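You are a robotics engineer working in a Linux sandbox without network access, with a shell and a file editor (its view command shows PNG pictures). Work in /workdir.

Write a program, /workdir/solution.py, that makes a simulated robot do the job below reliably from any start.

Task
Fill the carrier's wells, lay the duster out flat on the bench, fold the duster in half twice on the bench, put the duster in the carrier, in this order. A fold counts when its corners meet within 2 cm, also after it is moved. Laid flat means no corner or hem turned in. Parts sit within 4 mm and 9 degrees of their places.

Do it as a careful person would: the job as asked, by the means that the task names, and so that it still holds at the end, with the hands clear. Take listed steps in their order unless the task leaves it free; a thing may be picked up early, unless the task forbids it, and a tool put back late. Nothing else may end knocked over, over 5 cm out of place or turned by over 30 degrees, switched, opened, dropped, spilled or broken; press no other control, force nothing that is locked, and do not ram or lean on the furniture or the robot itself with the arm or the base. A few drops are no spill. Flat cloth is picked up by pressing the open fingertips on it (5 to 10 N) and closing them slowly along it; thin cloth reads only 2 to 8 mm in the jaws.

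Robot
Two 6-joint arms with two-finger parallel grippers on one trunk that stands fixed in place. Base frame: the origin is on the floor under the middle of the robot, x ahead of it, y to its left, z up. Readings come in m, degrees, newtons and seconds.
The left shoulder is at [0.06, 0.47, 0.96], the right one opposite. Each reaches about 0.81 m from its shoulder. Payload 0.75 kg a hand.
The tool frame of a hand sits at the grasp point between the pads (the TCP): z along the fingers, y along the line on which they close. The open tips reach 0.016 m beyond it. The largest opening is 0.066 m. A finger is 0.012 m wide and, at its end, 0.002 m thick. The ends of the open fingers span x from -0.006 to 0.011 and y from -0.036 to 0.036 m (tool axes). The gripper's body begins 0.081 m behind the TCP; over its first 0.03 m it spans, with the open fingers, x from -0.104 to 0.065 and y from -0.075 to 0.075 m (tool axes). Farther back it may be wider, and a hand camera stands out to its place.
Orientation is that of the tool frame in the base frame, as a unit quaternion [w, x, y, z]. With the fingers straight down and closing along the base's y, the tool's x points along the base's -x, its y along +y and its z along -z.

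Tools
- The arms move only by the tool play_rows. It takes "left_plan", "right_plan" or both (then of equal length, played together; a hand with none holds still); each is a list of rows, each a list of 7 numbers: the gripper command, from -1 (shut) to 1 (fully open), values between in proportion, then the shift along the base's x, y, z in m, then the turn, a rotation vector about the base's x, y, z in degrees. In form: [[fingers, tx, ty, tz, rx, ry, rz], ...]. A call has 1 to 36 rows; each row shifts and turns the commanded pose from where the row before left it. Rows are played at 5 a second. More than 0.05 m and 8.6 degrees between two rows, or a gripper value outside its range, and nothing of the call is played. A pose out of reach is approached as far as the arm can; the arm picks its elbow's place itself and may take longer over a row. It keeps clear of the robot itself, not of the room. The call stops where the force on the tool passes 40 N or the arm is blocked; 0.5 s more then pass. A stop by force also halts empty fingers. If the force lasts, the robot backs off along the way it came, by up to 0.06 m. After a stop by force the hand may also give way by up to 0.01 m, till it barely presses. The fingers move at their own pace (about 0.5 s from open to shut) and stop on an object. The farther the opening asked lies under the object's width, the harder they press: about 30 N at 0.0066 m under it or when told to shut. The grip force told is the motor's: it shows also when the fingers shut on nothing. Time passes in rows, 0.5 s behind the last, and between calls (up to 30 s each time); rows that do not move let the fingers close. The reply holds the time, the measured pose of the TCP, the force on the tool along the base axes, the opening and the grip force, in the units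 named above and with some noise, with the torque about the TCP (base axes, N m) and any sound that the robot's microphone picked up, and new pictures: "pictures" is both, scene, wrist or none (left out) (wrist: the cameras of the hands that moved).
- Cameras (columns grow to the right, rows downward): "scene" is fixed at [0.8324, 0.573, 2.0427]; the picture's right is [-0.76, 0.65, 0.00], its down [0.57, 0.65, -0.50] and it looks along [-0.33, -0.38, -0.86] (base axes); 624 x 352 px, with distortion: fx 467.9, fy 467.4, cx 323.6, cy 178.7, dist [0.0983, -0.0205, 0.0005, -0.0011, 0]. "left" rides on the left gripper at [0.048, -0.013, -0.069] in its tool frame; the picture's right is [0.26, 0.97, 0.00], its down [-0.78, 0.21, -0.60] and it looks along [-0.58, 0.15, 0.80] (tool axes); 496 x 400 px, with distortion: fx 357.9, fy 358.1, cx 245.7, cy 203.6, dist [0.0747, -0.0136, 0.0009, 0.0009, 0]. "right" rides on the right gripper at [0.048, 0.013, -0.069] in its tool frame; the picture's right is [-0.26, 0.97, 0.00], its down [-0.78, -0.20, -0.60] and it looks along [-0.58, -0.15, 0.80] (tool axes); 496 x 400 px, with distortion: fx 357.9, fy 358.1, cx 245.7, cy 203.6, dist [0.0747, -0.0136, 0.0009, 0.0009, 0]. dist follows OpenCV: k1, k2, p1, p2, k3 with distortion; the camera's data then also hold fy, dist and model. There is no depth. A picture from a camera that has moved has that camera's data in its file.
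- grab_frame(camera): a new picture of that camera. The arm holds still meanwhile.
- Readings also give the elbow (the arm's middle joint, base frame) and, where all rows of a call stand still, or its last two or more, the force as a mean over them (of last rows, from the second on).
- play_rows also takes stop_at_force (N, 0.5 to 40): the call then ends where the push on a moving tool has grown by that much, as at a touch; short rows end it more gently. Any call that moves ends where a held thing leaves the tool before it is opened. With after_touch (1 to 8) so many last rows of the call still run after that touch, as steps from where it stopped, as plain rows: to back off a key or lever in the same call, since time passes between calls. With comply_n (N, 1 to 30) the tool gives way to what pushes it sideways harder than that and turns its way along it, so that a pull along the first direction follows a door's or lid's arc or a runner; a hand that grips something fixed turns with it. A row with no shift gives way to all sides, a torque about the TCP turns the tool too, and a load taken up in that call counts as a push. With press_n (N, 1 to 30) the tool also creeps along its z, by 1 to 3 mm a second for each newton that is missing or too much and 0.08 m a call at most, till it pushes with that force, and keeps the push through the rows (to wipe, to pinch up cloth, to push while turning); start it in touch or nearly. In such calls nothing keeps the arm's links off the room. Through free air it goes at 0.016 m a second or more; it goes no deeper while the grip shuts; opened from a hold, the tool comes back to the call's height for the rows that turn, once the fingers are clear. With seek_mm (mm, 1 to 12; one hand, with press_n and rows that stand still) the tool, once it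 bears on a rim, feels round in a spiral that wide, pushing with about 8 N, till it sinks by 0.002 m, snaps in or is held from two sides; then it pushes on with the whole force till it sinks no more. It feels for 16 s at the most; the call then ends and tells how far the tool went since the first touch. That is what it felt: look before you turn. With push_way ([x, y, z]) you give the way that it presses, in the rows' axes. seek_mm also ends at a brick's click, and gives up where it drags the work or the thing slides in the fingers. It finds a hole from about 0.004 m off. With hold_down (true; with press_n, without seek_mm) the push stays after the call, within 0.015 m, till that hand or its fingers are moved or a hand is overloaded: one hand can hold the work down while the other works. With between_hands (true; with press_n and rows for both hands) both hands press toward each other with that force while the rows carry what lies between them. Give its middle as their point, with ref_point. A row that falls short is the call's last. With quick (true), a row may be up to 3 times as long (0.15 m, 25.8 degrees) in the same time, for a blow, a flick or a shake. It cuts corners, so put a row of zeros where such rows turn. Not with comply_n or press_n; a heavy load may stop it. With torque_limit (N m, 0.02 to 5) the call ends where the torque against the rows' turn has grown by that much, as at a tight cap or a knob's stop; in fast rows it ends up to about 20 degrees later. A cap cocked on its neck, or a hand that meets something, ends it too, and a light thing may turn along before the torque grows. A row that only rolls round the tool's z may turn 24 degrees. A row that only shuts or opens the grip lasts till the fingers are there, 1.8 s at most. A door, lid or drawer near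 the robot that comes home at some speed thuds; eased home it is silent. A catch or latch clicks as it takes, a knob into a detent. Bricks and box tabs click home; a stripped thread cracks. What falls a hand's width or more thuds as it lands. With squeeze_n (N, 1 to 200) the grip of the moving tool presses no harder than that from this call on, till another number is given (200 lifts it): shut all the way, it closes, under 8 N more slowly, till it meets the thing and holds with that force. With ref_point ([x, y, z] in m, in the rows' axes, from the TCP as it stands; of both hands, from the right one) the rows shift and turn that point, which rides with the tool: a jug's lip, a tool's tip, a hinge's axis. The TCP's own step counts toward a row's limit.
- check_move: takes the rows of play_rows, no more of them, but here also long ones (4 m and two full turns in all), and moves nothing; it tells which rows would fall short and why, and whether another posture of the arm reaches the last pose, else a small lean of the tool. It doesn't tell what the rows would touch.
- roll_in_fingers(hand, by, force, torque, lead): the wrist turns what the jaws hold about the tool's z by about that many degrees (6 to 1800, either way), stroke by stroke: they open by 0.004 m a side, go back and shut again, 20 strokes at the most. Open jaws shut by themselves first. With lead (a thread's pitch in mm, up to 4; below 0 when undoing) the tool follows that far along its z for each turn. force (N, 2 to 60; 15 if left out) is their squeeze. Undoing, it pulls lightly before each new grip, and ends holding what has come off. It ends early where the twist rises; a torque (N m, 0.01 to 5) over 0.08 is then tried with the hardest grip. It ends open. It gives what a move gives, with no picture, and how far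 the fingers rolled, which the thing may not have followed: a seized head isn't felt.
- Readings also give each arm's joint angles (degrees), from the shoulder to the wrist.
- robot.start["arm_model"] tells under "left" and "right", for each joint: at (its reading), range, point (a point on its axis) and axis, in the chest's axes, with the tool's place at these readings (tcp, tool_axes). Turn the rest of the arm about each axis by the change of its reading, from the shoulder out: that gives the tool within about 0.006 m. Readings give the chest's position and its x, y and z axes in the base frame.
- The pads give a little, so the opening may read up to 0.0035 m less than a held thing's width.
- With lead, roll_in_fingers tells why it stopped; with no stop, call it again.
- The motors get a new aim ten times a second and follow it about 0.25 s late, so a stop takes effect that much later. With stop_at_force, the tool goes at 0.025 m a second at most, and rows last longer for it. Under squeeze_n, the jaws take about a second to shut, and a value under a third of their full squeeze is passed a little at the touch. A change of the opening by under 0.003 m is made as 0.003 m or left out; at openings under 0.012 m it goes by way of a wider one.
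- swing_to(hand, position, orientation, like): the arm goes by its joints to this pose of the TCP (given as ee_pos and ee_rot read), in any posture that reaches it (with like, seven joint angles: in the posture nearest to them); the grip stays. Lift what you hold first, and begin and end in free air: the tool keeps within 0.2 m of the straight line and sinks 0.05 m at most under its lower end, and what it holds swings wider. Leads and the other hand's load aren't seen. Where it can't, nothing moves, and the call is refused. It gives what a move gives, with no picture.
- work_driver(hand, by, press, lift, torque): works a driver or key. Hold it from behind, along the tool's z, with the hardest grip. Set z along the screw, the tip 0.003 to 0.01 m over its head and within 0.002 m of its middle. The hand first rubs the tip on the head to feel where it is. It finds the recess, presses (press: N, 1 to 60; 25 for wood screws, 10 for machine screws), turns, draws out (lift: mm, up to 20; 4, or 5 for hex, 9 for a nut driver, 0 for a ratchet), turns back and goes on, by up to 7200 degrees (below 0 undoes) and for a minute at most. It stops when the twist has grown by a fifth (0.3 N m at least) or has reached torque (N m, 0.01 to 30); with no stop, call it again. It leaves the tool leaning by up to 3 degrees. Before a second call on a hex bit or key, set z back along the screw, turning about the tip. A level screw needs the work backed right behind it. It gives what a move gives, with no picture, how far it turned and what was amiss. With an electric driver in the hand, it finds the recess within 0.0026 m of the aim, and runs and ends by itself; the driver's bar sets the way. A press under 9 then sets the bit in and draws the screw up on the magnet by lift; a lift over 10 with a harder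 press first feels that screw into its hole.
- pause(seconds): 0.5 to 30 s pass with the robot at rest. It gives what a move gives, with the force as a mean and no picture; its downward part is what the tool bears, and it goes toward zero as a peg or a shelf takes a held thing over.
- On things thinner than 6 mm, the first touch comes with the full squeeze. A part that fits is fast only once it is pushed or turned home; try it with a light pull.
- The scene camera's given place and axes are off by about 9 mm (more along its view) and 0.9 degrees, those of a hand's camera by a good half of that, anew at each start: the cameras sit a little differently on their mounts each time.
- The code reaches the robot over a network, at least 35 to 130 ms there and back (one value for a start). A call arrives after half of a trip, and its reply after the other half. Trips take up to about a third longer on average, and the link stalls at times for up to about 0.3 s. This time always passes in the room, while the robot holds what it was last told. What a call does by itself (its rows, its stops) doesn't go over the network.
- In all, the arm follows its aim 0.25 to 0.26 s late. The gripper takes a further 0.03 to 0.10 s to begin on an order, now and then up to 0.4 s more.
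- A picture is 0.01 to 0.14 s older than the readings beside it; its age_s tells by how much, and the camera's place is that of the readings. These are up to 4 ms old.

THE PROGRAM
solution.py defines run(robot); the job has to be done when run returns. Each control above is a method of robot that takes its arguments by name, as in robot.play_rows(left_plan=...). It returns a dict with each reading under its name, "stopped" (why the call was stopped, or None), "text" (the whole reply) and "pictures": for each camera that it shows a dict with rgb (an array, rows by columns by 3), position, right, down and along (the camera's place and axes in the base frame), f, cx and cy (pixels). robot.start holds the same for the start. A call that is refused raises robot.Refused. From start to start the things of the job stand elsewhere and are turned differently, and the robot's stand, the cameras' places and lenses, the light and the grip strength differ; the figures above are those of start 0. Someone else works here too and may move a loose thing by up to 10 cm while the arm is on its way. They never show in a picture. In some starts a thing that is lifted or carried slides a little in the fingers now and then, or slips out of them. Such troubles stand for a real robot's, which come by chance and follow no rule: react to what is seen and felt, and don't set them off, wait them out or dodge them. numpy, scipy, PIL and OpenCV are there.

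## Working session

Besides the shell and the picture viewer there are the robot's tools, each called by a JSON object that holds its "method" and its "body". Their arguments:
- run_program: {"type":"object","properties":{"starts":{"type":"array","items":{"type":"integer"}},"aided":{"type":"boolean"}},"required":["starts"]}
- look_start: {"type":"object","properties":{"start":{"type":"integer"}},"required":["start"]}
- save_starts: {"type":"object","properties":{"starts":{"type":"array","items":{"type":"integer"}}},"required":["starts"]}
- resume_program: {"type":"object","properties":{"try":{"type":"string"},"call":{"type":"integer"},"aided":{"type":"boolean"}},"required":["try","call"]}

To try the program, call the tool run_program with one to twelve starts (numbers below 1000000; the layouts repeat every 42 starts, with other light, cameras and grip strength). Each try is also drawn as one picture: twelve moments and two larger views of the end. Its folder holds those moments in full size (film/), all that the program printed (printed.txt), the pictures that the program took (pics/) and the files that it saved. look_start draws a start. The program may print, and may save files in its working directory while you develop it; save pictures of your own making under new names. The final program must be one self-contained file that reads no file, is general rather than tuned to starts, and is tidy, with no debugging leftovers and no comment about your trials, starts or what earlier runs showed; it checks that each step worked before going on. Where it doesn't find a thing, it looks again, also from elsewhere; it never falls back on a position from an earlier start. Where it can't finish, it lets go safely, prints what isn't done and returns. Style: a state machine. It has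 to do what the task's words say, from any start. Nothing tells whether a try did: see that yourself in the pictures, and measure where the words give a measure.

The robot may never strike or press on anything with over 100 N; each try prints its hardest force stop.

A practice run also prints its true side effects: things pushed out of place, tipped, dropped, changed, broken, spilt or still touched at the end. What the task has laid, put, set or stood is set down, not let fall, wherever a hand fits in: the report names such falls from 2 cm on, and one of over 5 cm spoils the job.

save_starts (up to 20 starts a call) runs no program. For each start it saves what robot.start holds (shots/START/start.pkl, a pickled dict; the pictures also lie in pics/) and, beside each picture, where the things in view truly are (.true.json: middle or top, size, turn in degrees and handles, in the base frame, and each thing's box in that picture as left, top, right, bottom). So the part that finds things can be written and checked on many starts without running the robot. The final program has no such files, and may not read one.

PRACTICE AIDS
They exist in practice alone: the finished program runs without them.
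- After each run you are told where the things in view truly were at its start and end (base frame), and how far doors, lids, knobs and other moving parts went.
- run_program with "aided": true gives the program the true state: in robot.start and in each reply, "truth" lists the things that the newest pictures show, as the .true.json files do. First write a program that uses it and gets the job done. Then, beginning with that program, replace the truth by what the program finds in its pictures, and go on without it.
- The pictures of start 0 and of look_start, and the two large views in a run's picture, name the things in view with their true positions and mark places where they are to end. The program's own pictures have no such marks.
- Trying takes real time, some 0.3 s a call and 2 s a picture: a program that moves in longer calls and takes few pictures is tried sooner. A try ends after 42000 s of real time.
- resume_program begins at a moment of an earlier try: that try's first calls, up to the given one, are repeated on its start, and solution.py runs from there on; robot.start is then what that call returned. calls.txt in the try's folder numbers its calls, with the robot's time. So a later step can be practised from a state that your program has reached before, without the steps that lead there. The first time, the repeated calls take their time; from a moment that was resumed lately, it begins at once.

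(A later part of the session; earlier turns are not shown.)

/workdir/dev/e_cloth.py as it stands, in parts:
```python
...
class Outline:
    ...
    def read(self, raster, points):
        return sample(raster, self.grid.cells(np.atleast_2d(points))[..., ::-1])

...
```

```bash
cd /workdir/dev; sed -n 420,944p e_cloth.py | cut -c1-200 | head -c 29500
```

```text
        rig.play({arm: [None] * 6}, press_n=force, push_way=DOWN)

    def slide(self, arm, tools, opening):
        """Press on the duster at the first pose and slide it, with all its layers, to the last."""
        if any(tool is None for tool in tools):
            raise Setback("a place is out of reach")
        self.press_on(arm, tools[0], opening, 3)
        if tools[1:]:
            lows = [apply(tool, hand_points(opening))[:, 2].min() for tool in (arm.tool, *tools[1:])]
            self.rig.move({arm: [shifted(tool, UP * (lows[0] - low)) for tool, low in zip(tools[1:], lows[1:])]},
                          speed=0.05, press_n=3, push_way=DOWN)
            note(self.rig, 'SLID', arm, tools[-1])  # DEV
        self.rig.move({arm: raised(arm, 0.05)}, speed=0.1)

    def pinch(self, arm, tool, inward, style):
        """Press the fingertips on the cloth, close them slowly along it and lift; without a good hold, smooth it out again."""
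        rig = self.rig
        self.press_on(arm, tool, style.opening, 7)
        widths = np.r_[np.arange(style.opening, 0.006, -0.005), 0, 0]
        tools = [pinching(tool, inward, style, max(width, 0.004)) for width in widths]
        rows = [np.r_[order(width), step[3:], 0, 0, 0].tolist() for width, step in zip(widths[1:], map(gap, tools, tools[1:]))]
        rig.take(rig.robot.play_rows(**{arm.side + "_plan": rows}, press_n=7, push_way=DOWN))
        arm.grip = -1.0
        if rig.reply["stopped"]:
            print('   GATHER', rig.reply["stopped"][60:200], arm.force, rig.other(arm).force)  # DEV
            rig.set_grip(arm, 0)
        rig.move({arm: shifted(arm.tool, UP * 0.025)}, speed=0.08)
        note(rig, 'PINCH', arm)  # DEV
        if HELD + 0.0003 <= arm.width < style.most:
            return True
        rig.move({arm: shifted(tools[-1], 0.012 * UP)}, speed=0.08)
        self.stroke({arm: -inward})
        return False

    def carry(self, goals, speed=0.2):
        """Take the hands that hold the duster through their poses (with no speed, one a row), and see that it came along."""
        if any(tool is None for tools in goals.values() for tool in tools):
            raise Setback("a place is out of reach")
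        widths = {arm: arm.width for arm in goals}
        if speed is None:
            self.rig.play(goals, quick=True)
        else:
            self.rig.move(goals, speed)
        for arm, tools in goals.items():
            note(self.rig, 'carried', arm, tools[-1])  # DEV
            if arm.width < HELD <= widths[arm]:
                raise Setback("the duster slipped out of the fingers")
            if length(gap(arm.tool, tools[-1])[3:]) > 0.04:
                raise Setback("a hand that carries the duster was held up")

    def stroke(self, ways, sink=0.003):
        """Open the fingers, stroke the hem outward with the inner ones and lift them off."""
        self.rig.play({arm: [None] * 3 for arm in ways}, dict.fromkeys(ways, order(GAPE)))
        strokes = {}
        for arm, outward in ways.items():
            rotation = tilted(hand(yaw_of(arm)), outward, 8)
            tools = (aloft(arm, arm.tip + out * outward - UP * sink, rotation, 0.95) for out in np.linspace(0.012, 0.044, 9))
            tools = list(itertools.takewhile(lambda tool: tool is not None and has_room(tool, GAPE, self.solids), tools))
            strokes[arm] = [tools[0], tools[-1]] if tools else [arm.tool] * 2
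        self.rig.move(strokes, speed=0.08)
        self.rig.move({arm: clear_of_bench(arm) for arm in ways})

    def release(self):
        self.stroke({arm: way(yaw_of(arm) + hold.outward) for arm, hold in self.holds.items()})
        self.holds.clear()

    def put_down(self):
        """Lay down what may still be held: where it was taken if that is near, else in the open."""
        holds = self.holds
        if any(arm.width >= HELD for arm in holds):
            for arm in [arm for arm in holds if arm.width < HELD and arm.tip[2] > BENCH + 0.15]:
                self.rig.set_grip(arm, GAPE)
                del holds[arm]
        park(self.rig, *(arm for arm in self.rig.arms if arm not in holds))
        if all(arm.tip[2] < BENCH + 0.15 for arm in holds):
            tools = {arm: hold.tool if length(gap(arm.tool, hold.tool)[3:]) < 0.12 else arm.tool for arm, hold in holds.items()}
            self.rig.move({arm: shifted(tool, UP * (0.012 - clearance(apply(tool, hand_points(GAPE)), self.solids)))
                           for arm, tool in tools.items()}, speed=0.1)
            self.release()
        elif len(holds) == 1:
            self.trail_out(*holds)
        else:
            self.lay_away(min(length(self.left.tip - self.right.tip), 0.3))

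    # -------- one hand on a crumpled duster

    def dragging(self, tip, goal, inward):
        """Poses for dragging a tip to a goal with the left hand's fingertips, or None."""
        arm, turned = self.left, wrap(bearing(inward) - bearing(tip.inward))
        points = np.linspace(tip.point + 0.018 * tip.inward, goal + 0.018 * inward, 5)
        yaws = arm.toward(points[2]) + np.linspace(-0.5, 0.5, 5) * np.clip(turned, -100, 100)
        tools = [aloft(arm, point, hand(yaw)) for point, yaw in zip(points, yaws)]
        return tools if all(tool is not None and has_room(tool, 0, self.solids) for tool in tools) else None

    def overhang(self, points):
        """How far points of the duster lie too near the bench's edge, or the robot, to be pinched."""
        return np.maximum(-0.146 - apply(inverse(self.carrier), points)[..., 0], NEAREST - 0.005 - points[..., 0])

    def standing_on(self, outline, near):
        """A hand, and a pose for it with both fingertips on the duster, as close to a point as may be."""
        spots = outline.grid.points(BENCH)[::5, ::5][outline.mask[::5, ::5]]
        spots = spots[self.overhang(spots) < -0.018]
        depths = outline.depth(spots) if len(spots) else np.zeros(0)
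        spots = spots[depths > min(0.022, 0.8 * depths.max(initial=0))]
        for arm, spot in itertools.product(self.rig.arms, spots[np.argsort(length(spots - near))]):
            tool = aloft(arm, spot, hand(arm.toward(spot)))
            if tool is not None and has_room(tool, OPENING, self.solids):
                park(self.rig, self.rig.other(arm))
                return arm, tool
        raise Setback("the duster is out of reach")

    def draw_in(self, outline):
        """Slide the part of the duster that lies nearest the robot farther onto the bench."""
        arm, tool = self.standing_on(outline, outline.rim[self.overhang(outline.rim).argmax()])
        ends = [aloft(arm, apply(tool, TIP) + 0.055 * way(toward), tool[:3, :3]) for toward in (0, 30, 60)]
        self.slide(arm, [tool, next((end for end in ends if end is not None and has_room(end, GAPE, self.solids)), None)], GAPE)

    def take_top(self, arm, tool):
        """Pinch the top layer alone, with both fingertips on it."""
        closing = unit(at_height(tool[:3, 1], 0))
        if not any(self.pinch(arm, tool, closing, Pinch(opening)) for opening in (0.035, 0.05, OPENING)):
            raise Setback("the fingers got no hold of the duster")
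        self.holds[arm] = Hold(arm.tool)

    def peeling(self, outline, start, end):
        """Poses that carry the top layer between two points (ahead, left) counted from the near left corner, or None."""
        corners = outline.corners()
        ahead = unit(corners[2] - corners[3])
        start, end = corners[3] + np.array([start, end]) @ [ahead, np.cross(UP, ahead)]
        tools = [aloft(self.left, start + share * (end - start) + UP * height, hand(bearing(ahead)))
                 for share, height in ((0, 0), (0.15, 0.075), (0.5, 0.105), (0.85, 0.07), (1, 0.025))]
        clear = outline.depth(start) > 0.02 and apply(inverse(self.carrier), end)[1] > 0.22
        return tools if clear and all(tool is not None and has_room(tool, GAPE, self.solids) for tool in tools) else None

    def peel(self, tools):
        park(self.rig, self.right)
        self.take_top(self.left, tools[0])
        self.holds[self.left] = Hold(tools[0], outward=-90)
        self.carry({self.left: tools[1:]}, speed=0.12)
        self.release()

    def fetch(self, outline):
        """Pinch the duster's top layer and lift it, so that it falls open, and trail it out. Returns where it was let go."""
        arm, tool = self.standing_on(outline, outline.middle - way(np.random.uniform(-60, 60)))
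        self.take_top(arm, tool)
        self.carry({arm: [clear_of_bench(arm, 0.3)]})
        return self.trail_out(arm)

    def trail_out(self, arm):
        """Lay the duster that hangs from one hand down in a line, its lowest corner first. Returns where it was let go."""
        frame = lane(self.carrier, 0.275, -0.01)
        legs = (((0.06, 0.12, 0.5), (-0.05, 0.08, 0.5), (0.03, 0.1, 0.3), (0.22, 0.19, 0.1), (0.37, 0.26, 0.025))
                if arm is self.left else ((0.16, 0.12, 0.42), (0.14, 0.11, 0.2), (0.06, 0.04, 0.025)))
        self.carry({arm: [aloft(arm, point, hand(arm.toward(point))) for point in apply(frame, legs)]})
        self.release()
        return apply(frame, legs[-1])

    # -------- both hands on a hem

    def take_corner(self, arm, tip, other, solids):
        """Look at a tip closely and pinch it by the hem that runs toward another point."""
        for _ in range(3):
            outline = close_look(self.rig, arm, tip.point + 0.02 * tip.inward)
            near = [seen for seen in outline.tips() if length(seen.point - tip.point) < 0.05]
            if not near:
                draw(self.rig, outline, 'lost')  # DEV
                raise Setback("the duster's corner is no longer where it was seen")
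            tip = outline.sharpened(min(near, key=lambda seen: length(seen.point - tip.point) + seen.angle / 2000))
            tool, inward, along = over_corner(arm, tip, other, solids)
            draw(self.rig, outline, 'tip', [] if tool is None else apply(tool, [TIP + [0, s * GAPE / 2, 0] for s in (1, -1)]))  # DEV
            if self.pinch(arm, tool, inward, ONE_PLY):
                yaw = yaw_of(arm)
                self.holds[arm] = Hold(arm.tool, bearing(along) - yaw, bearing(-inward) - yaw, 0.024 + 0.004 * (inward @ along))
                return
        raise Setback("the fingers got no hold of the duster")

    def take_hem(self, first, second):
        """The right hand takes one tip, then the left hand the other."""
        park(self.rig, self.left)
        self.take_corner(self.right, first, second.point, self.solids)
        self.take_corner(self.left, second, first.point, self.solids + [hand_solid(self.right.tool, 0.02)])
        self.carry({arm: [raised(arm, 0.07)] for arm in self.holds})

    @property
    def whole_hem(self):
        """The distance of hands that hold a whole hem between them."""
        return SIDE - sum(hold.inset for hold in self.holds.values())

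    def hem_poses(self, frame, span, legs):
        """Poses of the hands that carry a hem along the frame. A leg is (x, height) or (x, height, lean, toward)."""
        goals, apart = {}, np.clip(400 * (0.26 - span), 0, 35)      # on a short hem the hands lean away from each other
        for arm, y, side in ((self.right, 0.0, 1), (self.left, span, -1)):
            ahead, goals[arm] = bearing(frame[:3, 0]), []
            for x, z, lean, toward in ((*leg, apart, 90)[:4] for leg in legs):
                rotation = hand(ahead + side * 90 - self.holds[arm].hem, lean, ahead + side * toward)
                goals[arm].append(aloft(arm, apply(frame, (x, y + self.holds[self.right].inset, z)), rotation))
        return goals

    def carry_hem(self, frame, span, legs, speed=0.2):
        self.carry(self.hem_poses(frame, span, legs), speed)

    def put_hem(self, frame, span):
        """Set the held hem down along the frame's y axis, drawn straight, so that its corners fall outward.

        A corner that stands up between the fingers is stroked flat; one that is doubled down springs out by itself."""
        doubled = {arm: arm.width > DOUBLED for arm in self.holds}
        for x, height, stretch, speed in ((MARGIN + 0.02, 0.04, 0, 0.1), (MARGIN, 0.014, 0.012, 0.06)):
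            self.carry({arm: self.hem_poses(shifted(frame, -stretch / 2 * frame[:3, 1]), span + stretch,
                                            [(x, height + 0.008, -20, 90) if doubled[arm] else (x, height, 25, 90)])[arm]
                        for arm in doubled}, speed)
        self.stroke({arm: way(yaw_of(arm) + hold.outward) * (not doubled[arm]) for arm, hold in self.holds.items()}, SINK)
        self.holds.clear()

    def hang_up(self):
        """Lift the hem and draw the hands apart, to its length or until it is taut. Returns their distance."""
        left, right, pulls = self.left, self.right, []
        span = min(length(left.tip - right.tip) - 0.003, self.whole_hem)
        self.carry_hem(lane(self.carrier, 0.275, -0.01), span, [(0.07, 0.38)])
        away = unit(at_height(left.tip - right.tip, 0))
        while span < self.whole_hem - 0.01 and len(pulls) < 20:
            before = length(left.tip - right.tip)
            self.carry({left: [shifted(left.tool, away * 0.012)]}, speed=0.08)
            pulls.append((right.force - left.force) @ away / 2)
            span = length(left.tip - right.tip)
            if span - before < 0.006 or pulls[-1] - pulls[0] > 2.5:
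                return span - 0.008
        return self.whole_hem

    def draw_over_edge(self, frame, span):
        """Lower the hanging duster before the bench and draw it over the edge, till its lower hem lies at the frame's origin."""
        before = apply(inverse(frame) @ self.carrier, [(-0.185, 0.25, 0), (-0.185, 0.55, 0)])[:, 0].min()
        self.carry_hem(frame, span, [(before, 0.38)])
        self.rig.take(self.rig.robot.pause(seconds=1.0))
        hems(self.rig, 'hung')  # DEV
        self.carry_hem(frame, span, [(before, 0.27)])
        self.carry_hem(frame, span, [(-0.02, 0.26), (0.09, 0.22), (0.17, 0.175)], speed=0.15)
        self.carry_hem(frame, span, [(0.2, 0.16)], speed=0.06)
        hems(self.rig, 'drawn')  # DEV

    def lay_away(self, span):
        """Lay the hanging duster out from the bench's edge on, and let go as far away as the right hand reaches."""
        frame = lane(self.carrier, 0.28, -0.01)
        self.draw_over_edge(frame, span)
        ends = itertools.product(np.arange(0.32, 0.15, -0.01), np.arange(0.015, 0.05, 0.01))
        for reach, height in sorted(ends, key=lambda end: end[1] - 0.5 * end[0]):
            last = self.hem_poses(frame, span, [(reach, height)])[self.right][0]
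            if last is not None and has_room(last, GAPE, self.solids):
                break
        print('   LAY span %.3f release at %.3f %.3f' % (span, reach, height))  # DEV
        if reach < 0.285:       # too short to lay it flat: its near corners are to be taken next
            self.carry_hem(frame, span, [(0.235, 0.17)], speed=0.08)
        self.carry_hem(frame, span, [(reach - 0.02, 0.09), (reach, height)], speed=0.15)
        self.release()

    def swing_out(self, span):
        """Swing the hanging duster out, so that its far hem lands beyond the hands' reach, and draw it straight."""
        frame = lane(self.carrier, 0.275, -0.01)
        for reach in np.arange(0.31, 0.15, -0.01):
            if self.hem_poses(frame, span, [(reach + 0.005, 0.365)])[self.right][0] is not None:
                break
        print('   SWING span %.3f reach %.3f' % (span, reach))  # DEV
        legs = [(reach - short, height) for short, height in
                ((0.27, 0.365), (0.18, 0.365), (0.09, 0.365), (0, 0.365), (0, 0.345), (0.025, 0.245), (0.07, 0.16), (0.09, 0.14))]
        self.carry_hem(frame, span, legs[:1])
        self.rig.take(self.rig.robot.pause(seconds=2.0))
        self.carry_hem(frame, span, legs[1:], speed=None)
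        self.carry_hem(frame, span, [(0.09, 0.085)], speed=0.12)
        self.put_hem(frame, span)

    # -------- folding

    def lower_corner(self, arm, expected, inward):
        """The tip that lies on the bench, seen from the hand above it; None while it is hidden."""
        view = self.rig.look(arm)
        outline, fingers = Outline(expected, 0.14, 0.001).add(view), view.on_level(view.pixels(arm.tip), BENCH)[0]
        tips = [outline.sharpened(tip) for tip in outline.tips(0.018) if tip.inward @ inward > 0.7 and length(tip.point - fingers) > 0.022]
        draw(self.rig, outline, 'hem', [expected]); print('   CORNER', arm.side, [(((t.point - expected)[:2] * 1e3).round(), int(t.angle)) for t in tips])  # DEV
        return min(tips, key=lambda tip: tip.point @ inward, default=None)

    def lower_hem(self, frame):
        """Carry the held hem back till both lower corners have been seen. Returns their frame, or None if they lie badly."""
        tips, aside = {}, 0.0
        self.carry_hem(frame, self.whole_hem, [(0.15, 0.125, 20, 145)], speed=0.1)
        for leg in ((0.11, 0.095), (0.08, 0.075), (0.05, 0.06), (0.02, 0.055)):
            self.carry_hem(shifted(frame, aside * frame[:3, 1]), self.whole_hem, [(*leg, 45, 145)], speed=0.1)
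            for arm, y, inward in ((self.right, 0, 45), (self.left, SIDE, -45)):
                tip = None if arm in tips else self.lower_corner(arm, apply(frame, (0.02, y + aside, 0)), frame[:3, :3] @ way(inward))
                if tip is not None:
                    tips[arm], aside = tip, np.clip(apply(inverse(frame), tip.point)[1] - y, -0.04, 0.01)
            if len(tips) == 2:
                right, left = tips[self.right].point, tips[self.left].point
                found = holding(spin(bearing(left - right) - 90.4), (left + right) / 2, np.array([0.005, SIDE / 2 - 0.002, 0]))
                square = abs(length(left - right) - SIDE + 0.005) < 0.015 and abs(bearing(left - right) - bearing(frame[:3, 1])) < 12
                return found if square and apply(inverse(frame), left)[1] < SIDE + 0.035 else None
        return None

    def fold_square(self):
        """Lay the held duster's lower half anew, and bring the held hem back onto the corners that are seen lying there."""
        frame = lane(self.carrier, 0.3, 0.03)
        for _ in range(2):
            self.draw_over_edge(frame, self.whole_hem)
            found = self.lower_hem(frame)
            if found is not None:
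                return self.put_hem(found, self.whole_hem)
        self.swing_out(self.whole_hem)
        raise Setback("the duster's lower half does not lie straight")

    def edge_point(self, arm, corner, along, inward, distance):
        """From close by: the point of the folded duster's edge that lies this far along it from a corner."""
        outline = close_look(self.rig, arm, corner + 0.04 * along + 0.015 * inward)
        point = corner + (distance + np.nan_to_num(outline.offset(corner + 0.03 * inward, along))) * along
        offset = outline.offset(point, inward)
        print('   EDGE %.4f %.4f' % ((point - corner) @ along - distance, offset))  # DEV
        if np.isnan(offset):
            raise Setback("the duster's edge is no longer where it was seen")
        return point + offset * inward

    def carry_edge(self, origin, along, legs, speed=0.1):
        """Take the strip's end along it. A leg is (distance, height, lean along the strip)."""
        arm, hold = self.left, self.holds[self.left]
        level = hand(bearing(-along) - hold.outward, -np.degrees(np.arcsin(hold.tool[2, 0])))
        self.carry({arm: [aloft(arm, origin + distance * along + height * UP, tilted(level, along, lean))
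                          for distance, height, lean in legs]}, speed)

    def take_edge(self, point, along):
        """Pinch both layers at the strip's end, lift them and see that neither has stayed behind."""
        arm = self.left
        tool = over_hem(arm, point, along, self.solids, TWO_PLY)
        if not self.pinch(arm, tool, along, TWO_PLY):
            raise Setback("the fingers got no hold of the duster")
        self.holds[arm] = edge_hold(tool, along)
        self.carry_edge(point, along, [(0.052, 0.052, 0)])
        view = self.rig.look(arm)
        pixels = view.pixels([point + inset * along + offset * np.cross(UP, along)
                              for inset in (0.01, 0.014, 0.018) for offset in np.arange(-0.06, 0.06, 0.003)])
        cloth = sample(yellowness(view), pixels[view.sees(pixels)]) > 0
        print('   BEHIND', cloth.sum(), len(cloth))  # DEV
        if cloth.sum() > 0.2 * len(cloth) + 2:
            raise Setback("a layer of the duster stayed behind")

    def strip_at_hand(self, corners):
        """Whether the left hand can stand upright on the right end of the once folded duster."""
        along = unit(corners[3] - corners[0])
        tools = (over_hem(self.left, corners[0] + 0.07 * np.cross(along, UP) + off * along, along, self.solids, TWO_PLY, 0)
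                 for off in (-0.005, 0.005))
        return all(tool is not None and abs(tool[2, 0]) < 0.2 for tool in tools) and corners[:, 0].min() > 0.25

    def shift_strip(self, corners):
        """Slide the once folded duster to where it is folded again."""
        frame, along = lane(self.carrier, 0.29, 0.03), unit(corners[3] - corners[0])
        middles = np.linspace(corners.mean(0), apply(frame, (SIDE / 4, SIDE / 2 + 0.025, 0)), 3)
        bearings = np.linspace(bearing(along), bearing(frame[:3, 1]), 3)
        lead = np.clip(2 * (middles[-1] - middles[0]) @ along, -0.05, 0.05)
        self.slide(self.left, [aloft(self.left, middle + lead * way(to), hand(to - 90)) for middle, to in zip(middles, bearings)], OPENING)

    def watch_corner(self, corner, first, second):
        """How far off its place the right hand's camera sees a corner, where sides of these directions meet."""
        outline = Outline(corner, 0.12, 0.001).add(self.rig.look(self.right))
        draw(self.rig, outline, 'watch', [corner])  # DEV
        return outline.offset(corner + 0.035 * second, first, 0.012) * first + outline.offset(corner + 0.05 * first, second) * second

    def fold_strip(self, corners):
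        """With the left hand, bring the strip's right end onto its left end. Returns the corners that this covers.

        The hand leans back so that the loose corners fall forward. The right hand watches how far the pinch drags the lower half."""
        arm, along = self.left, unit(corners[3] - corners[0])
        ahead = np.cross(along, UP)
        right = self.edge_point(arm, corners[0], ahead, along, END_HOLD)
        left = self.edge_point(arm, corners[3], ahead, -along, END_HOLD - 0.005)
        lookout = self.right.aiming(hand(bearing(along), 30), corners[3], 0.62, (0.0, -0.2))
        self.rig.move({self.right: lookout}, speed=0.25, grips={self.right: 1})
        before = self.watch_corner(corners[3], -along, ahead)
        self.take_edge(right, along)
        self.carry_edge(right, along, [(0.065, 0.08, -15), (0.105, 0.103, -40)])
        dragged = np.nan_to_num(self.watch_corner(corners[3], -along, ahead) - before)
        print('   DRAGGED', (dragged[:2] * 1e3).round(), self.right.tip)  # DEV
        left = left + dragged
        goal = left + (0.004 * ahead - 0.003 * along) * (arm.width > 2 * DOUBLED)
        self.carry_edge(goal, along, [(-0.16, 0.105, -70), (-0.117, 0.092, -70), (-0.078, 0.07, -60)])
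        self.carry_edge(goal, along, [(-0.048, 0.045, -50), (-0.034, 0.028, -43), (-0.028, 0.018, -40)], speed=0.05)
        self.stroke({arm: along})
        self.holds.clear()
        return [left - (END_HOLD - 0.007) * ahead - 0.001 * along, corners[2] + dragged]

    # -------- putting the folded duster away

    def shift_packet(self, arm, corners, goal):
        """Slide the folded duster, square to the carrier, till the middle of its crease lies at a goal."""
        inward, behind = np.cross(UP, unit(corners[1] - corners[0])), self.carrier[:3, 1]
        points = np.linspace(corners[:2].mean(0) + 0.035 * inward, goal + 0.035 * behind, 5)
        yaws = np.linspace(bearing(inward), bearing(behind), 5) - 180 * (arm is self.left)
        self.slide(arm, [easiest(arm, [holding(hand(yaw, lean), point) for lean in range(0, 46, 3)],
                                 lambda tool: has_room(tool, OPENING, self.solids)) for point, yaw in zip(points, yaws)], OPENING)

    def loading_place(self):
        """Where the right hand can get under the crease beside the carrier, as near its middle line as may be."""
        behind = self.carrier[:3, 1]
        for nearer in np.arange(0, 0.05, 0.01):
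            place = apply(self.carrier, (-nearer, 0.3, 0))
            place = place + behind * max(0.0, -0.03 - place[1])
            if self.right.stretch(scooping(place, behind, 40, OPENING)) < 0.89:
                break
        return place

    def crease_at_hand(self, corners):
        middle, inward = corners[:2].mean(0), np.cross(UP, unit(corners[1] - corners[0]))
        return abs(apply(inverse(self.carrier), middle)[0]) < 0.06 and inward @ self.carrier[:3, 1] > 0.98 and all(
            sawing(self.right, middle + off * inward, inward, self.solids) for off in (-0.006, 0.008))

    def take_crease(self, point, inward):
        """Work a finger of the right hand under the crease, and grip all layers by their faces."""
        rig, arm, tools = self.rig, self.right, sawing(self.right, point, inward, self.solids) or [None]
        self.press_on(arm, tools[0], OPENING, 3)
        tools = [shifted(tool, UP * (arm.tool[2, 3] - tools[0][2, 3] + 0.002)) for tool in tools]
        rig.play({arm: tools[1:]})
        note(rig, 'PINCH under', arm, tools[-1])  # DEV
        if gap(arm.tool, tools[-1])[3:] @ inward > 0.008:
            rig.move({arm: shifted(tools[0], UP * 0.005)}, speed=0.06)
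            raise Setback("the finger did not get under the duster")
        widths, eased = np.r_[np.linspace(OPENING, 0, 9)[1:], 0], np.minimum(np.arange(9) / 4, 1)
        rig.play({arm: [shifted(tools[-1], share * (0.005 * UP - 0.004 * inward) - tools[-1][:3, 1] * (OPENING - max(width, 0.004)) / 2)
                        for width, share in zip(widths, eased)]}, {arm: order(widths)})
        note(rig, 'PINCH', arm)  # DEV
        if arm.width < 3 * HELD:
            raise Setback("the fingers got no hold of the duster")

    def stow_packet(self, corners):
        """With the right hand, draw the folded duster by its crease low over the wall, and lay it in the compartment."""
        arm, along, behind = self.right, unit(corners[1] - corners[0]), self.carrier[:3, 1]
        inward, goal = np.cross(UP, along), apply(self.carrier, COMPARTMENT)

        def poses(width, legs):
            return [scooping(goal + distance * behind + UP * height, behind, tilt, width) for distance, height, tilt in legs]
        park(self.rig, self.left)
        point = self.edge_point(arm, corners[0], along, inward, SIDE / 4)
        self.take_crease(point, inward)
        self.carry({arm: [shifted(arm.tool, UP * 0.045 - 0.025 * inward)]}, speed=0.07)
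        self.carry({arm: poses(0.004, [(0.17, 0.055, 42), (0.11, 0.05, 40), (0.07, 0.03, 36), (0.03, 0.018, 25), (SCOOP - 0.078, 0.012, 5)])}, speed=0.07)
        self.rig.set_grip(arm, 0.03)
        self.rig.move({arm: poses(0.03, [(-0.085, 0.018, -5), (-0.095, 0.04, -12), (-0.09, 0.12, -15)])}, speed=0.08)
        stack(self.rig, 'stowed')  # DEV


class Opener:
    """Chooses, from each new outline, the next move that brings a crumpled or badly folded duster nearer to flat."""

    def __init__(self, hands):
        self.hands = hands
        self.begin()

    def begin(self, folded=False):
        self.marks = []     # places where a tip is less worth taking
        self.head = None        # where the hanging duster was let go: the tip farthest from there is a true corner
        self.best, self.fruitless = 0.0, 9 if folded else 0
        self.swings = 0     # in a row

    def doubts(self, outline, tips):
        """How unlike a true corner each tip is."""
        points = np.array([tip.point for tip in tips]).reshape(-1, 3)
        doubts = np.array([abs(tip.angle - 88) / (15 if tip.angle > 88 else 22) + min(outline.roughness(tip), 40) / 12 for tip in tips])
        for point, weight in self.marks:
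            doubts += weight * (length(points - point) < 0.055)
        if self.head is not None and tips:
            doubts += 10 * (length(outline.rim - self.head).max() - length(points - self.head)) - 1.5
        return doubts

    def choose(self, outline):
        """The cost of the tips most like the ends of one hem; these; and how to drag one of them into reach first."""
        hands = self.hands
        meeting = apply(hands.carrier, (0.02, 0.26, 0))     # a spot that both hands reach
        detour = 5 if outline.area > 0.7 * SIDE ** 2 else 1     # the cost of a drag, which spoils a duster that lies nearly open

        def taking(arm, tip, other, *more):
            return over_corner(arm, tip, other.point, hands.solids + list(more))[0]

        tips = [tip for tip in outline.tips() if hands.overhang(tip.point) < 0]
        pairs, best = [], (np.inf, None, None, None)
        for (first, one), (second, two) in itertools.permutations(zip(tips, self.doubts(outline, tips)), 2):
            across = second.point - first.point
            pairs.append((one + two + 40 * outline.bulge(first, second) + 0.5 * (1 - unit(across)[1])
                          + max(3 * (SIDE - length(across)), 40 * (length(across) - SIDE - 0.01)), first, second))
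        for cost, first, se
```

```bash
cd /workdir/dev; sed -n 880,944p e_cloth.py; cat sol_whole.py; cat devjob.py; cat sol_cycle.py
```

```text
        for point, weight in self.marks:
            doubts += weight * (length(points - point) < 0.055)
        if self.head is not None and tips:
            doubts += 10 * (length(outline.rim - self.head).max() - length(points - self.head)) - 1.5
        return doubts

    def choose(self, outline):
        """The cost of the tips most like the ends of one hem; these; and how to drag one of them into reach first."""
        hands = self.hands
        meeting = apply(hands.carrier, (0.02, 0.26, 0))     # a spot that both hands reach
        detour = 5 if outline.area > 0.7 * SIDE ** 2 else 1     # the cost of a drag, which spoils a duster that lies nearly open

        def taking(arm, tip, other, *more):
            return over_corner(arm, tip, other.point, hands.solids + list(more))[0]

        tips = [tip for tip in outline.tips() if hands.overhang(tip.point) < 0]
        pairs, best = [], (np.inf, None, None, None)
        for (first, one), (second, two) in itertools.permutations(zip(tips, self.doubts(outline, tips)), 2):
            across = second.point - first.point
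            pairs.append((one + two + 40 * outline.bulge(first, second) + 0.5 * (1 - unit(across)[1])
                          + max(3 * (SIDE - length(across)), 40 * (length(across) - SIDE - 0.01)), first, second))
        for cost, first, second in sorted(pairs, key=lambda pair: pair[0]):
            if cost > best[0]:
                break
            right = taking(hands.right, first, second)
            if right is not None and second.point[1] - first.point[1] > 0.08 \
                    and taking(hands.left, second, first, hand_solid(right, 0.035)) is not None:
                return cost, first, second, None
            drags = [(first, meeting)] if length(first.point - meeting) > 0.07 else []
            drags += [(second, first.point + 0.29 * way(70))] * (right is not None)
            for tip, goal in drags:
                total = cost + detour + 50 * max(outline.depth(np.linspace(tip.point, goal, 9)).max() - 0.025, 0)
                tools = hands.dragging(tip, goal, unit(outline.middle - goal)) if total < best[0] else None
                if tools is not None:
                    best = total, first, second, tools
        return best

    def step(self, outline):
        hands = self.hands
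        if self.best and outline.area > 1.15 * self.best:
            self.fruitless = 0
        self.best = max(self.best, outline.area)
        cost, first, second, drag = self.choose(outline) if self.fruitless < 5 else (np.inf, None, None, None)
        print('   CHOICE %.1f' % cost, first and (int(first.angle), int(second.angle), drag and drag[0][:2, 3]))  # DEV
        if cost > 4 and self.fruitless < 5 and hands.overhang(outline.rim).max() > 0:
            self.fruitless += 1
            return hands.draw_in(outline)
        if cost > 11:
            self.begin()
            self.head = hands.fetch(outline)
            return
        self.marks, self.head = self.marks + [(first.point, 1.2), (second.point, 1.2)], None
        self.fruitless += 1
        if drag is not None:
            hands.slide(hands.left, drag, 0)
            self.marks = [(apply(drag[-1], TIP), -1.5)]
            return
        self.fruitless += outline.area < 0.7 * SIDE ** 2
        hands.take_hem(first, second)
        span = hands.hang_up()
        near_hem = np.cross(first.inward + second.inward, second.point - first.point)[2] > 0
        swing = near_hem and self.swings < 2 and (cost < 3.5 or outline.area > 0.7 * SIDE ** 2) and span > hands.whole_hem - 0.02
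        self.swings = self.swings + 1 if swing else 0
        (hands.swing_out if swing else hands.lay_away)(span)
        self.marks = [(at_height(arm.tip, BENCH), 1.5) for arm in hands.rig.arms]
import sys; sys.path.insert(0,'/workdir/dev')
from devjob import *
@guarded
def run(robot):
    job=Job(Proxy(robot)); numbered(job.rig.robot); job.patience=850
    job.run(job.resume)
from devutil import *
from g_job import *
hook_outline(Outline)
START=os.getcwd().split('start')[-1]
def resumed(name,robot):
    job=Job.__new__(Job); got=load(name,robot)
    if isinstance(got[1],dict): job.rig=got[0]; job.__dict__.update(got[1])
    else:
        job.rig,job.calibration=got[:2]; job.parts=make_parts(); job.waiting=[]
        for p in job.parts: p.frame=well_frame(job.carrier,p.name); p.fallen=False; p.handled=True
    for k,v in DEFAULTS().items(): job.__dict__.setdefault(k,v)
    job.setbacks=collections.Counter(); numbered(job.rig.robot); renew(job); return job
def DEFAULTS(): return dict(buried=[],peelings=0,layings=0,holds={},folds=None,outline=None,expected=None,marks=[],held=None,goals=None,calibrated=True,parts_seen=False,stowed=False,stuck=False)
def keep(job,name): save(name+'_'+START,job.rig,{k:v for k,v in job.__dict__.items() if k not in('rig','setbacks')})
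Arm.balance=np.ones(3,np.float32)
def shot(rig,arm,name): cv2.imwrite('g%s.png'%name,np.uint8(np.clip(rig.look(arm).rgb[...,::-1],0,255)))
def tilt(T,axis,deg): return holding(turn(axis*np.radians(deg))@T[:3,:3],apply(T,TIP))
def variant():
    k=int(open('/workdir/ck/variant').read()); open('/workdir/ck/variant','w').write(str(k+1)); return k
def tcorners(rig):
    return np.array(truth_of(rig.robot.grab_frame(camera='scene'))['duster']['own_corners'])

def checkpoint(job,step):
    job.next=step.__name__
    rig=job.rig; rob=rig.robot; rep=rig.reply; rig.robot=None; rig.reply={k:v for k,v in rep.items() if k!='pictures'}
    d={k:v for k,v in job.__dict__.items() if k not in('rig','setbacks')}; job.calibration.sightings=[]
    os.makedirs('ck',exist_ok=True); pickle.dump((rig,d),__import__('gzip').open('ck/%d.pkl.gz'%rob.n,'wb',1)); rig.robot=rob; rig.reply=rep
    print('STATE folds',job.folds,job.next,'t=%.0f'%rep['time'])
builtins.checkpoint=checkpoint
def again(run,call,robot):
    """the job as it was after an inspection; returns it and its next state"""
    job=Job.__new__(Job); job.rig,d=pickle.load(__import__('gzip').open('/workdir/runs/%s/ck/%d.pkl.gz'%(run,call))); job.__dict__.update(d)
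    for k,v in DEFAULTS().items(): job.__dict__.setdefault(k,v)
    job.rig.robot=Proxy(robot,call); job.setbacks=collections.Counter(); numbered(job.rig.robot); renew(job)
    return job,getattr(job,job.next) if hasattr(job,'next') else {None:job.open_duster,0:job.fold_first,1:job.fold_second,2:job.stow_duster}[job.folds]

def watch_pinches(job):
    """a picture after every closing"""
    real=job.rig.robot._r
    class W:
        def __getattr__(s,n): return getattr(real,n)
        def play_rows(s,**k):
            side='left' if 'left_plan' in k else 'right'; closing='press_n' in k and k[side+'_plan'][-1][0]<-0.99
            r=real.play_rows(**k,**({'pictures':'wrist'} if closing else {}))
            if closing: cv2.imwrite('g%03dshut_%.0f.png'%(job.rig.robot.n,r[side+'_gripper_width']*1e4),np.uint8(r['pictures'][side]['rgb'][70:370,100:400,::-1]))
            return r
    job.rig.robot._r=W()

def trace_legs(job,split=True):
    import e_cloth
    real=e_cloth.carry
    def carry(rig,goals,speed=0.2):
        n=len(next(iter(goals.values())))
        for g in ([{a:t[i:i+1] for a,t in goals.items()} for i in range(n)] if split else [goals]):
            real(rig,g,speed); c=tcorners(rig)
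            print('LEG',*[((a.tip-UP*BENCH)*1e3).round().astype(int) for a in goals],'|',*((c-UP*BENCH)*1e3).round().astype(int))
    e_cloth.carry=carry

def guarded(f):
    def run(robot):
        quiet()
        try: f(robot)
        except Exception:
            import traceback; print('CRASH',' | '.join(l.strip() for l in traceback.format_exc().split('\n')[-9:] if '^^' not in l and l.strip())[-420:],file=sys.__stdout__)
    return run

def closeups(job,folds):
    o=job.outline; rig=job.rig
    if not 0.024<o.area<0.036 or o.depth(o.corners()).min()<-0.02: return
    q=o.corners(); arm=rig.left if o.middle[1]>-0.08 else rig.right; p=q[3]+0.03*unit(q[1]-q[3]); stack(rig,'seen')
    T=[t for t in (arm.aiming(hand(yaw,lean),p,0.19,(0.0,-0.25)) for yaw in (-40,-20,0) for lean in (-10,0,10)) if arm.reaches(t) and t[0,3]>0.24]
    if T: rig.move({arm:T[0]},speed=0.25); snap(rig,arm,'c')
builtins.closeups=closeups

def renew(job):
    if not hasattr(job,'hands'): job.hands=ClothHands(job.rig); job.opener=Opener(job.hands)
    job.hands.carrier,job.hands.solids=job.carrier,job.solids(None); job.opener.__dict__.setdefault('swings',0); job.patience=job.rig.reply['time']+500
import sys; sys.path.insert(0,'/workdir/dev')
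from devjob import *
import e_cloth, random
Job.stow_duster=Job.unfold_duster
real=ClothHands.fold_strip; real1=Job.fold_first
rnd=random.Random(int(START)); K=[int(START)]; ONE=ONE_PLY
def fold_strip(self,corners):
    K[0]+=1; o,h=(0.053,0.057)[K[0]%2],(0.068,0.077)[K[0]//2%2]
    e_cloth.TWO_PLY=Pinch(o,1.0,2.6,0.02); e_cloth.END_HOLD=h
    print('VARIANT',o,h); hems(self.rig,'strip')
    r=real(self,corners); hems(self.rig,'packet'); return r
ClothHands.fold_strip=fold_strip
def fold_first(self):
    o,s=rnd.choice((0.031,0.036)),rnd.choice((0.003,-0.001)); print('ONEPLY',o,s)
    e_cloth.ONE_PLY=Pinch(o,0.7,3.2); e_cloth.SINK=s
    try: return real1(self)
    finally: e_cloth.ONE_PLY=ONE
Job.fold_first=fold_first
@guarded
def run(robot):
    job=Job(Proxy(robot)); numbered(job.rig.robot); job.patience=720
    job.get_ready(); job.waiting=[]
    job.run(job.resume)
```

```bash
cd /workdir/dev; cat ed.py; cat t73.py; cat replay.py; cat build.py; cat s.py; ls /workdir/runs | tail -30; df -h /workdir | tail -1
```

```text
class F:
    def __init__(s,name): s.p='/workdir/dev/'+name+'.py'; s.s=open(s.p).read()
    def __enter__(s): return s
    def __exit__(s,e,*a):
        if e is None: open(s.p,'w').write(s.s)
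    def sub(s,a,b,new):
        i=s.s.index(a); j=len(s.s) if b is None else s.s.index(b,i+1); s.s=s.s[:i]+new+s.s[j:]
    def rep(s,a,b,n=1):
        assert s.s.count(a)==n,(a,s.s.count(a)); s.s=s.s.replace(a,b)
# close views of the strips' corners right after fold 1
from devjob import *
import glob,re
ims=[]; num=lambda f:int(re.search(r'_?(\d+)_[^/]*$',f)[1])
for d in sorted(sum((glob.glob('/workdir/runs/%s_start*'%a) for a in sys.argv[1:]),[])):
    L=open(d+'/log.txt').read().split('\n'); last=0; first=True
    for i,l in enumerate(L):
        if 'CORNER' in l: last=1
        if 'SPREAD 0' in l and last:
            last=0; n=int(l.split()[0]); row=[]
            for f in [f for f in sorted(glob.glob(d+'/views/*'),key=num) if num(f)>=n][:2]:
                v=getview(f); c=np.array(v.truth['duster']['own_corners']); c=c[np.argsort(c[:,1])]; c=c[2:] if row else c[:2]; c=c[np.argsort(c[:,2])]
                p=v.pixels(c.mean(0)+[0.012,-0.012 if row else 0.012,0]).ravel().astype(int); im=cv2.getRectSubPix(np.uint8(v.rgb[...,::-1]),(110,110),tuple(map(float,p)))[::-1,::-1]
                im=cv2.resize(im,(190,190),interpolation=cv2.INTER_CUBIC); cv2.putText(im,'%d %d %d'%tuple((c[1]-c[0])*1e3),(3,185),0,0.5,(0,0,255),1); row.append(im)
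            im=np.hstack(row[::-1]).copy(); cv2.putText(im,d.split('start')[1]+':%d'%n,(3,14),0,0.5,(0,0,255),1); im[:,-2:]=0; ims.append(im)
ims=ims[:24]; ims+=[ims[0]*0]*(-len(ims)%4); cv2.imwrite('v.png',np.vstack([np.hstack(ims[i:i+4]) for i in range(0,len(ims),4)]))
import sys,glob,json,re
from devjob import *
from PIL import Image
def views_of(run,rig,first=0):
    out=[]
    for f in sorted(glob.glob('/workdir/runs/%s/pics/*_[lr]*.png'%run),key=lambda f:int(os.path.basename(f).split('_')[0])):
        n,side=os.path.basename(f)[:-4].split('_'); n=int(n)
        if n<first: continue
        d=json.load(open(f[:-4]+'.json')); d['rgb']=np.array(Image.open(f).convert('RGB')); arm=getattr(rig,side); v=View(d)
        told=v.told@inverse(arm.mount); j=arm.TYPICAL+np.radians([arm.toward(told[:3,3])*arm.axes[0][2],0,0,0,0,wrap(arm.toward(told[:3,3])-bearing(told[:3,1])+90)*arm.axes[0][2]])
        v.joints=arm.solve(told,j); v.tool=arm.tool_at(v.joints); v.pose=arm.camera_at(v); v.rgb=v.rgb*arm.balance; v.n=n; v.side=side; v.tip=apply(v.tool,TIP); hide_fingers(v,0.066); out.append(v)
    return out
if __name__=='__main__':
    _,_,rig,more=pickle.load(open('/workdir/ck/filled_34.pkl','rb')); run=sys.argv[1]; os.chdir('/workdir/runs/'+run)
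    class R: n=0
    rig.robot=R; rig.reply={}; o=None; last=-9; V=views_of(run,rig,190); T=dict((int(l.split()[0]),float(l.split()[1])) for l in open('calls.txt'))
    high=lambda v:v.eye[2]>BENCH+0.33
    for v,w in zip(V,V[1:]+[None]):
        if high(v):
            o=(o or Outline(np.array([0.45,0.1,0]),0.55)).add(v)
            if w is None or not high(w) or w.n>v.n+2:
                R.n=v.n; print(v.n,'t=%.0f'%T[v.n],'area %.0f%%'%(o.area/0.11*100),end=''); k=o.folds(); draw(rig,o,str(k)); o=None
import re,sys
out=[]
for i,n in enumerate(('a_core','d_setup','b_sight','c_parts','e_cloth','g_job')):
    L=[l for l in open('/workdir/dev/%s.py'%n).read().split('\n') if not l.rstrip().endswith('# DEV') and not re.match(r'from [a-g]_\w+ import',l)]
    out.append('\n'.join(L).strip('\n'))
s=open('/workdir/dev/head.txt').read()+'\n\n\n'.join(out)+'\n'
open(sys.argv[1] if len(sys.argv)>1 else '/workdir/solution.py','w').write(s)
compile(s,'solution','exec'); print(len(s.split('\n')),'lines')
import ast,builtins
t=ast.parse(s); names={n.id for n in ast.walk(t) if isinstance(n,ast.Name) and isinstance(n.ctx,ast.Load)}
bound={n.id for n in ast.walk(t) if isinstance(n,ast.Name) and isinstance(n.ctx,ast.Store)}|{n.name for n in ast.walk(t) if isinstance(n,(ast.FunctionDef,ast.ClassDef,ast.ExceptHandler))}|{n.arg for n in ast.walk(t) if isinstance(n,ast.arg)}|{(n.asname or n.name) for n in ast.walk(t) if isinstance(n,ast.alias)}
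print('unbound',names-bound-set(dir(builtins)))
attrs={n.attr for n in ast.walk(t) if isinstance(n,ast.Attribute)}
print('unused',[n.name for n in ast.walk(t) if isinstance(n,(ast.FunctionDef,ast.ClassDef)) and n.name not in names|attrs and n.name not in('__init__','run')],[n for n in bound if n and n.isupper() and n not in names|attrs])
# one line per start: the steps
import sys,glob,re
AB={'open_duster':'O','fold_first':'F1','fold_second':'F2','stow_duster':'**STOW**','unfold_duster':'U','check_wells':'WELLS'}
for d in sorted(glob.glob('/workdir/runs/%s_start*'%sys.argv[1]),key=lambda d:int(d.split('start')[1])):
    out=[]; cur=''
    for l in open(d+'/log.txt'):
        w=l.split()
        if len(w)<2: continue
        if w[1]=='TRUE': cur+=' (%s'%w[3][1:]
        elif w[1]=='SPREAD': cur+=' s'+w[3]
        elif w[1]=='STATE': out.append(cur+') '+AB[w[4]]+'#'+w[0]); cur=''
        elif w[1]=='SWING': cur+=' sw'
        elif w[1]=='LAY': cur+=' lay'
        elif w[1]=='SLID': cur+=' slid'
        elif w[1]=='HEMS' and w[2]=='drawn': cur+=' d'
        elif w[1]=='PINCH' and len(sys.argv)>2: cur+=' '+re.search(r' w (\S+)',l)[1]
        elif re.match(r'[a-z_]+:$',w[1]): cur+=' !'+''.join(x[0] for x in w[2:])
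        elif 'CRASH' in l or 'one' in w[1]: cur+=l.strip()
    print(d.split('start')[1],''.join(out),cur)
210_start52
211_start52
212_start52
213_start52
214_start52
215_start110
215_start111
215_start112
215_start113
215_start114
215_start115
215_start116
215_start117
215_start118
215_start119
215_start120
215_start121
216_start110
217_start126
217_start127
217_start128
217_start129
217_start130
217_start131
217_start132
217_start133
217_start134
217_start135
217_start136
217_start137
/dev/vda        252G   12G   70G  15% /
```

```bash
cd /workdir/dev; cp e_cloth.py old/e_cloth_c19.py; cp g_job.py old/g_job_c19.py; grep -n "def getview" -A12 devutil.py; grep -n "def draw" -A22 devutil.py; grep -B6 -A6 "SPREAD 0" /workdir/runs/217_start128/log.txt | head -50; ls /workdir/runs/217_start128 | head -30; ls /workdir/runs/217_start128/views | head -50
```

```text
47:def getview(f):
48-    v=pickle.load(open(f,'rb')); v.rgb=cv2.imdecode(v.rgb,1).astype(np.float32); v.clear=np.unpackbits(v.clear).reshape(v.rgb.shape[:2])>0; return v
49-import builtins
50-_print=builtins.print
51-def numbered(proxy):
52-    builtins.print=lambda *a,**k:_print('%3d'%proxy.n,*a,**k)
53-
54-def note(rig,say,arm,goal=None):
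55-    T=arm.tool
56-    print('  ',say,arm.side[0],'t=%.0f'%rig.reply['time'],'tip',arm.tip.round(3),'lean %.0f'%np.degrees(np.arccos(-T[2,2])),'str %.2f'%arm.stretch(T),'F',arm.force,'w %.1f'%(arm.width*1e3),'' if goal is None else 'miss %s'%(gap(T,goal)[3:]*1e3).round(),(rig.reply['stopped'] or '')[:60])
57-def true_duster(rig):
58-    d=truth_of(rig.reply).get('duster')
59-    return (np.array(d['own_corners']),d) if d else (None,None)
60:def draw(rig,o,name,marks=(),size=None):
61-    big=o.grid.shape[0]>300; size=size or (480 if big else 300)
62-    im=np.ascontiguousarray(o.rgb[...,::-1]); lo=np.zeros(2)
63-    if big and o.area>0:
64-        m=o.grid.cells(o.middle).astype(int); h=int(0.24/o.grid.step); lo=np.maximum(m-h,0); im=im[lo[0]:lo[0]+2*h,lo[1]:lo[1]+2*h]
65-    k=size/im.shape[0]; im=cv2.resize(im,None,fx=k,fy=k,interpolation=cv2.INTER_CUBIC)
66-    im=np.ascontiguousarray(im[::-1,::-1]); H=np.array(im.shape[:2])
67-    P=lambda p:tuple(int(v) for v in (H-(o.grid.cells(p)-lo+0.5)*k)[::-1])
68-    for t in o.tips(): cv2.line(im,P(t.point),P(t.point+t.inward*0.012),(255,0,0),1); cv2.putText(im,'%d/%.0f'%(t.angle,min(o.roughness(t),99)),P(t.point-t.inward*0.012),0,0.4,(255,0,0),1)
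69-    c,d=true_duster(rig)
70-    if c is not None:
71-        for i,q in enumerate(c): cv2.circle(im,P(q),3,(0,0,255),1); cv2.putText(im,str(i),P(q-0.004),0,0.4,(0,0,255),1)
72-        if big: print('   TRUE open',d['lies_open'],'top',d['top_z'],'pairs(01 12 23 30 02 13)',np.round([length(c[i]-c[j])*1e3 for i,j in ((0,1),(1,2),(2,3),(3,0),(0,2),(1,3))]),'z',((c[:,2]-BENCH)*1e3).round())
73-    for q in marks: cv2.drawMarker(im,P(q),(0,160,0),0,8)
74-
75-    cv2.imwrite('%s_%04d_%s.png'%('top' if big else 'near',rig.robot.n,name),im)
76-    if big:
77-        os.makedirs('outl',exist_ok=True); pickle.dump((o.grid.low,o.grid.step,np.float16(o.colour),np.float16(o.creases),np.packbits(o.known),c,d),__import__('gzip').open('outl/%04d_%s.pkl.gz'%(rig.robot.n,name),'wb',1))
78-builtins.note=note; builtins.draw=draw
79-def hook_outline(Outline):
80-    _add=Outline.add
81-    def add(self,view):
82-        f,seen=self.grid.unwarp(view,view.rgb,self.height)
126    carried r t=217 tip [0.321 0.055 0.783] lean 25 str 0.83 F [ 5.2  6.4 -3.6] w 2.0 miss [-2. -1. -3.] 
126    carried l t=217 tip [0.343 0.33  0.784] lean 25 str 0.48 F [ 4.   0.4 -2.1] w 1.3 miss [-0.  2. -4.] 
127    carried r t=218 tip [0.298 0.05  0.755] lean 25 str 0.80 F [0.5 1.8 1.7] w 2.0 miss [-0.  0. -1.] 
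127    carried l t=218 tip [0.323 0.34  0.754] lean 25 str 0.45 F [-1.3 -0.5  1.9] w 1.3 miss [ 1. -0.  0.] 
135    SHAPE area 0.0560 sides [164. 335. 168. 336.] corners [-3. -3. -5. -5.] strays [-2. -3. -2. -2.] [3. 2. 5. 5.] at [0.2837 0.0223]
137    POINTS [285  35] [284  24] [282  26]
137    SPREAD 0 12
139    POINTS [340 308] [315 356] [316 357]
139    SPREAD 3 54
139    TRUE open 0.51 top 0.758 pairs(01 12 23 30 02 13) [323.  14. 336.  16. 335. 324.] z [16.  9.  1.  1.]
139 STATE folds 0 unfold_duster t=238
145    STOP row 2 (left hand): the held thing left the tool; the commanded pose is now the 
146    PINCH l t=249 tip [0.347 0.183 0.763] lean 0 str 0.66 F [-1.1   0.87  0.59] w 0.0  slipped
calls.txt
ck
film
film.png
log.txt
near_0052_tip.png
near_0060_tip.png
near_0093_tip.png
near_0101_tip.png
near_0118_hem.png
near_0119_hem.png
near_0121_hem.png
near_0122_hem.png
near_0124_hem.png
near_0125_hem.png
near_0137_spread.png
near_0139_spread.png
near_0180_tip.png
near_0188_tip.png
near_0219_tip.png
near_0227_tip.png
near_0275_tip.png
near_0283_tip.png
near_0318_tip.png
near_0326_tip.png
near_0393_tip.png
near_0401_tip.png
outl
pics
printed.txt
004_r.pkl
006_r.pkl
008_r.pkl
010_r.pkl
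012_r.pkl
014_r.pkl
016_r.pkl
018_r.pkl
021_l.pkl
023_l.pkl
025_l.pkl
027_l.pkl
029_l.pkl
031_l.pkl
033_l.pkl
037_l.pkl
039_l.pkl
047_l.pkl
049_l.pkl
052_r.pkl
060_l.pkl
084_l.pkl
086_l.pkl
088_l.pkl
090_l.pkl
093_r.pkl
101_l.pkl
118_r.pkl
119_l.pkl
121_r.pkl
122_l.pkl
124_r.pkl
125_l.pkl
133_l.pkl
135_l.pkl
137_l.pkl
139_l.pkl
162_l.pkl
164_l.pkl
177_l.pkl
180_r.pkl
188_l.pkl
214_l.pkl
216_l.pkl
219_r.pkl
227_l.pkl
260_l.pkl
262_l.pkl
270_l.pkl
272_l.pkl
```

```bash
cd /workdir/dev; cat > t83.py <<'E'
# strip corners with a large spread
from devjob import *
import glob,re
ims=[]
for d in sorted(glob.glob('/workdir/runs/21[57]_start*')):
    L=open(d+'/log.txt').read().split('\n')
    for i,l in enumerate(L):
        if 'SHAPE area' in l: area=float(l.split()[3])
        if 'SPREAD' in l and area>0.045 and int(l.split()[3])>24:
            n=int(l.split()[0]); im=cv2.imread(d+'/near_%04d_spread.png'%n); t=next(x for x in L[i:] if 'TRUE' in x)
            cv2.putText(im,d.split('start')[1]+':%d s%s'%(n,l.split()[3]),(3,14),0,0.5,(0,0,255),1); ims.append(im); print(d[-8:],l,L[i-1][10:],t[t.index('pairs')+25:])
ims=ims[:15]; ims+=[ims[0]*0]*(-len(ims)%5); cv2.imwrite('v.png',np.vstack([np.hstack(ims[i:i+5]) for i in range(0,len(ims),5)]))
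E
python3 t83.py
```

```text
start114 287    SPREAD 0 47 NTS [379   8] [333   5] [332   6] [ 11. 332.   4. 338. 338. 331.] z [4. 5. 4. 1.]
start117 143    SPREAD 3 51 NTS [387 366] [338 380] [348 389] [330.  12. 335.  14. 341. 324.] z [10.  8.  6.  1.]
start128 139    SPREAD 3 54 NTS [340 308] [315 356] [316 357] [323.  14. 336.  16. 335. 324.] z [16.  9.  1.  1.]
start129 132    SPREAD 0 29 NTS [364  14] [345  -6] [335  16] [323.  19. 334.   9. 336. 322.] z [ 6. 17.  3.  1.]
start130 169    SPREAD 0 28 NTS [312  21] [317   4] [303  28] [323.  14. 335.  17. 337. 321.] z [18.  1.  1.  1.]
start130 183    SPREAD 0 28 NTS [301  63] [306  46] [293  71] [326.  14. 336.  16. 339. 322.] z [16.  1.  1.  1.]
start130 287    SPREAD 0 45 NTS [352  10] [321  -3] [308   6] [335.  17. 327.   4. 327. 335.] z [3. 1. 7. 6.]Traceback (most recent call last):
  File "/workdir/dev/t83.py", line 12, in <module>
    ims=ims[:15]; ims+=[ims[0]*0]*(-len(ims)%5); cv2.imwrite('v.png',np.vstack([np.hstack(ims[i:i+5]) for i in range(0,len(ims),5)]))
                                                                     ~~~~~~~~~^^^^^^^^^^^^^^^^^^^^^^^^^^^^^^^^^^^^^^^^^^^^^^^^^^^^^^
    return _nx.concatenate(arrs, 0, dtype=dtype, casting=casting)
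           ~~~~~~~~~~~~~~~^^^^^^^^^^^^^^^^^^^^^^^^^^^^^^^^^^^^^^^
ValueError: all the input array dimensions except for the concatenation axis must match exactly, but along dimension 1, the array at index 0 has size 1498 and the array at index 1 has size 1500
```

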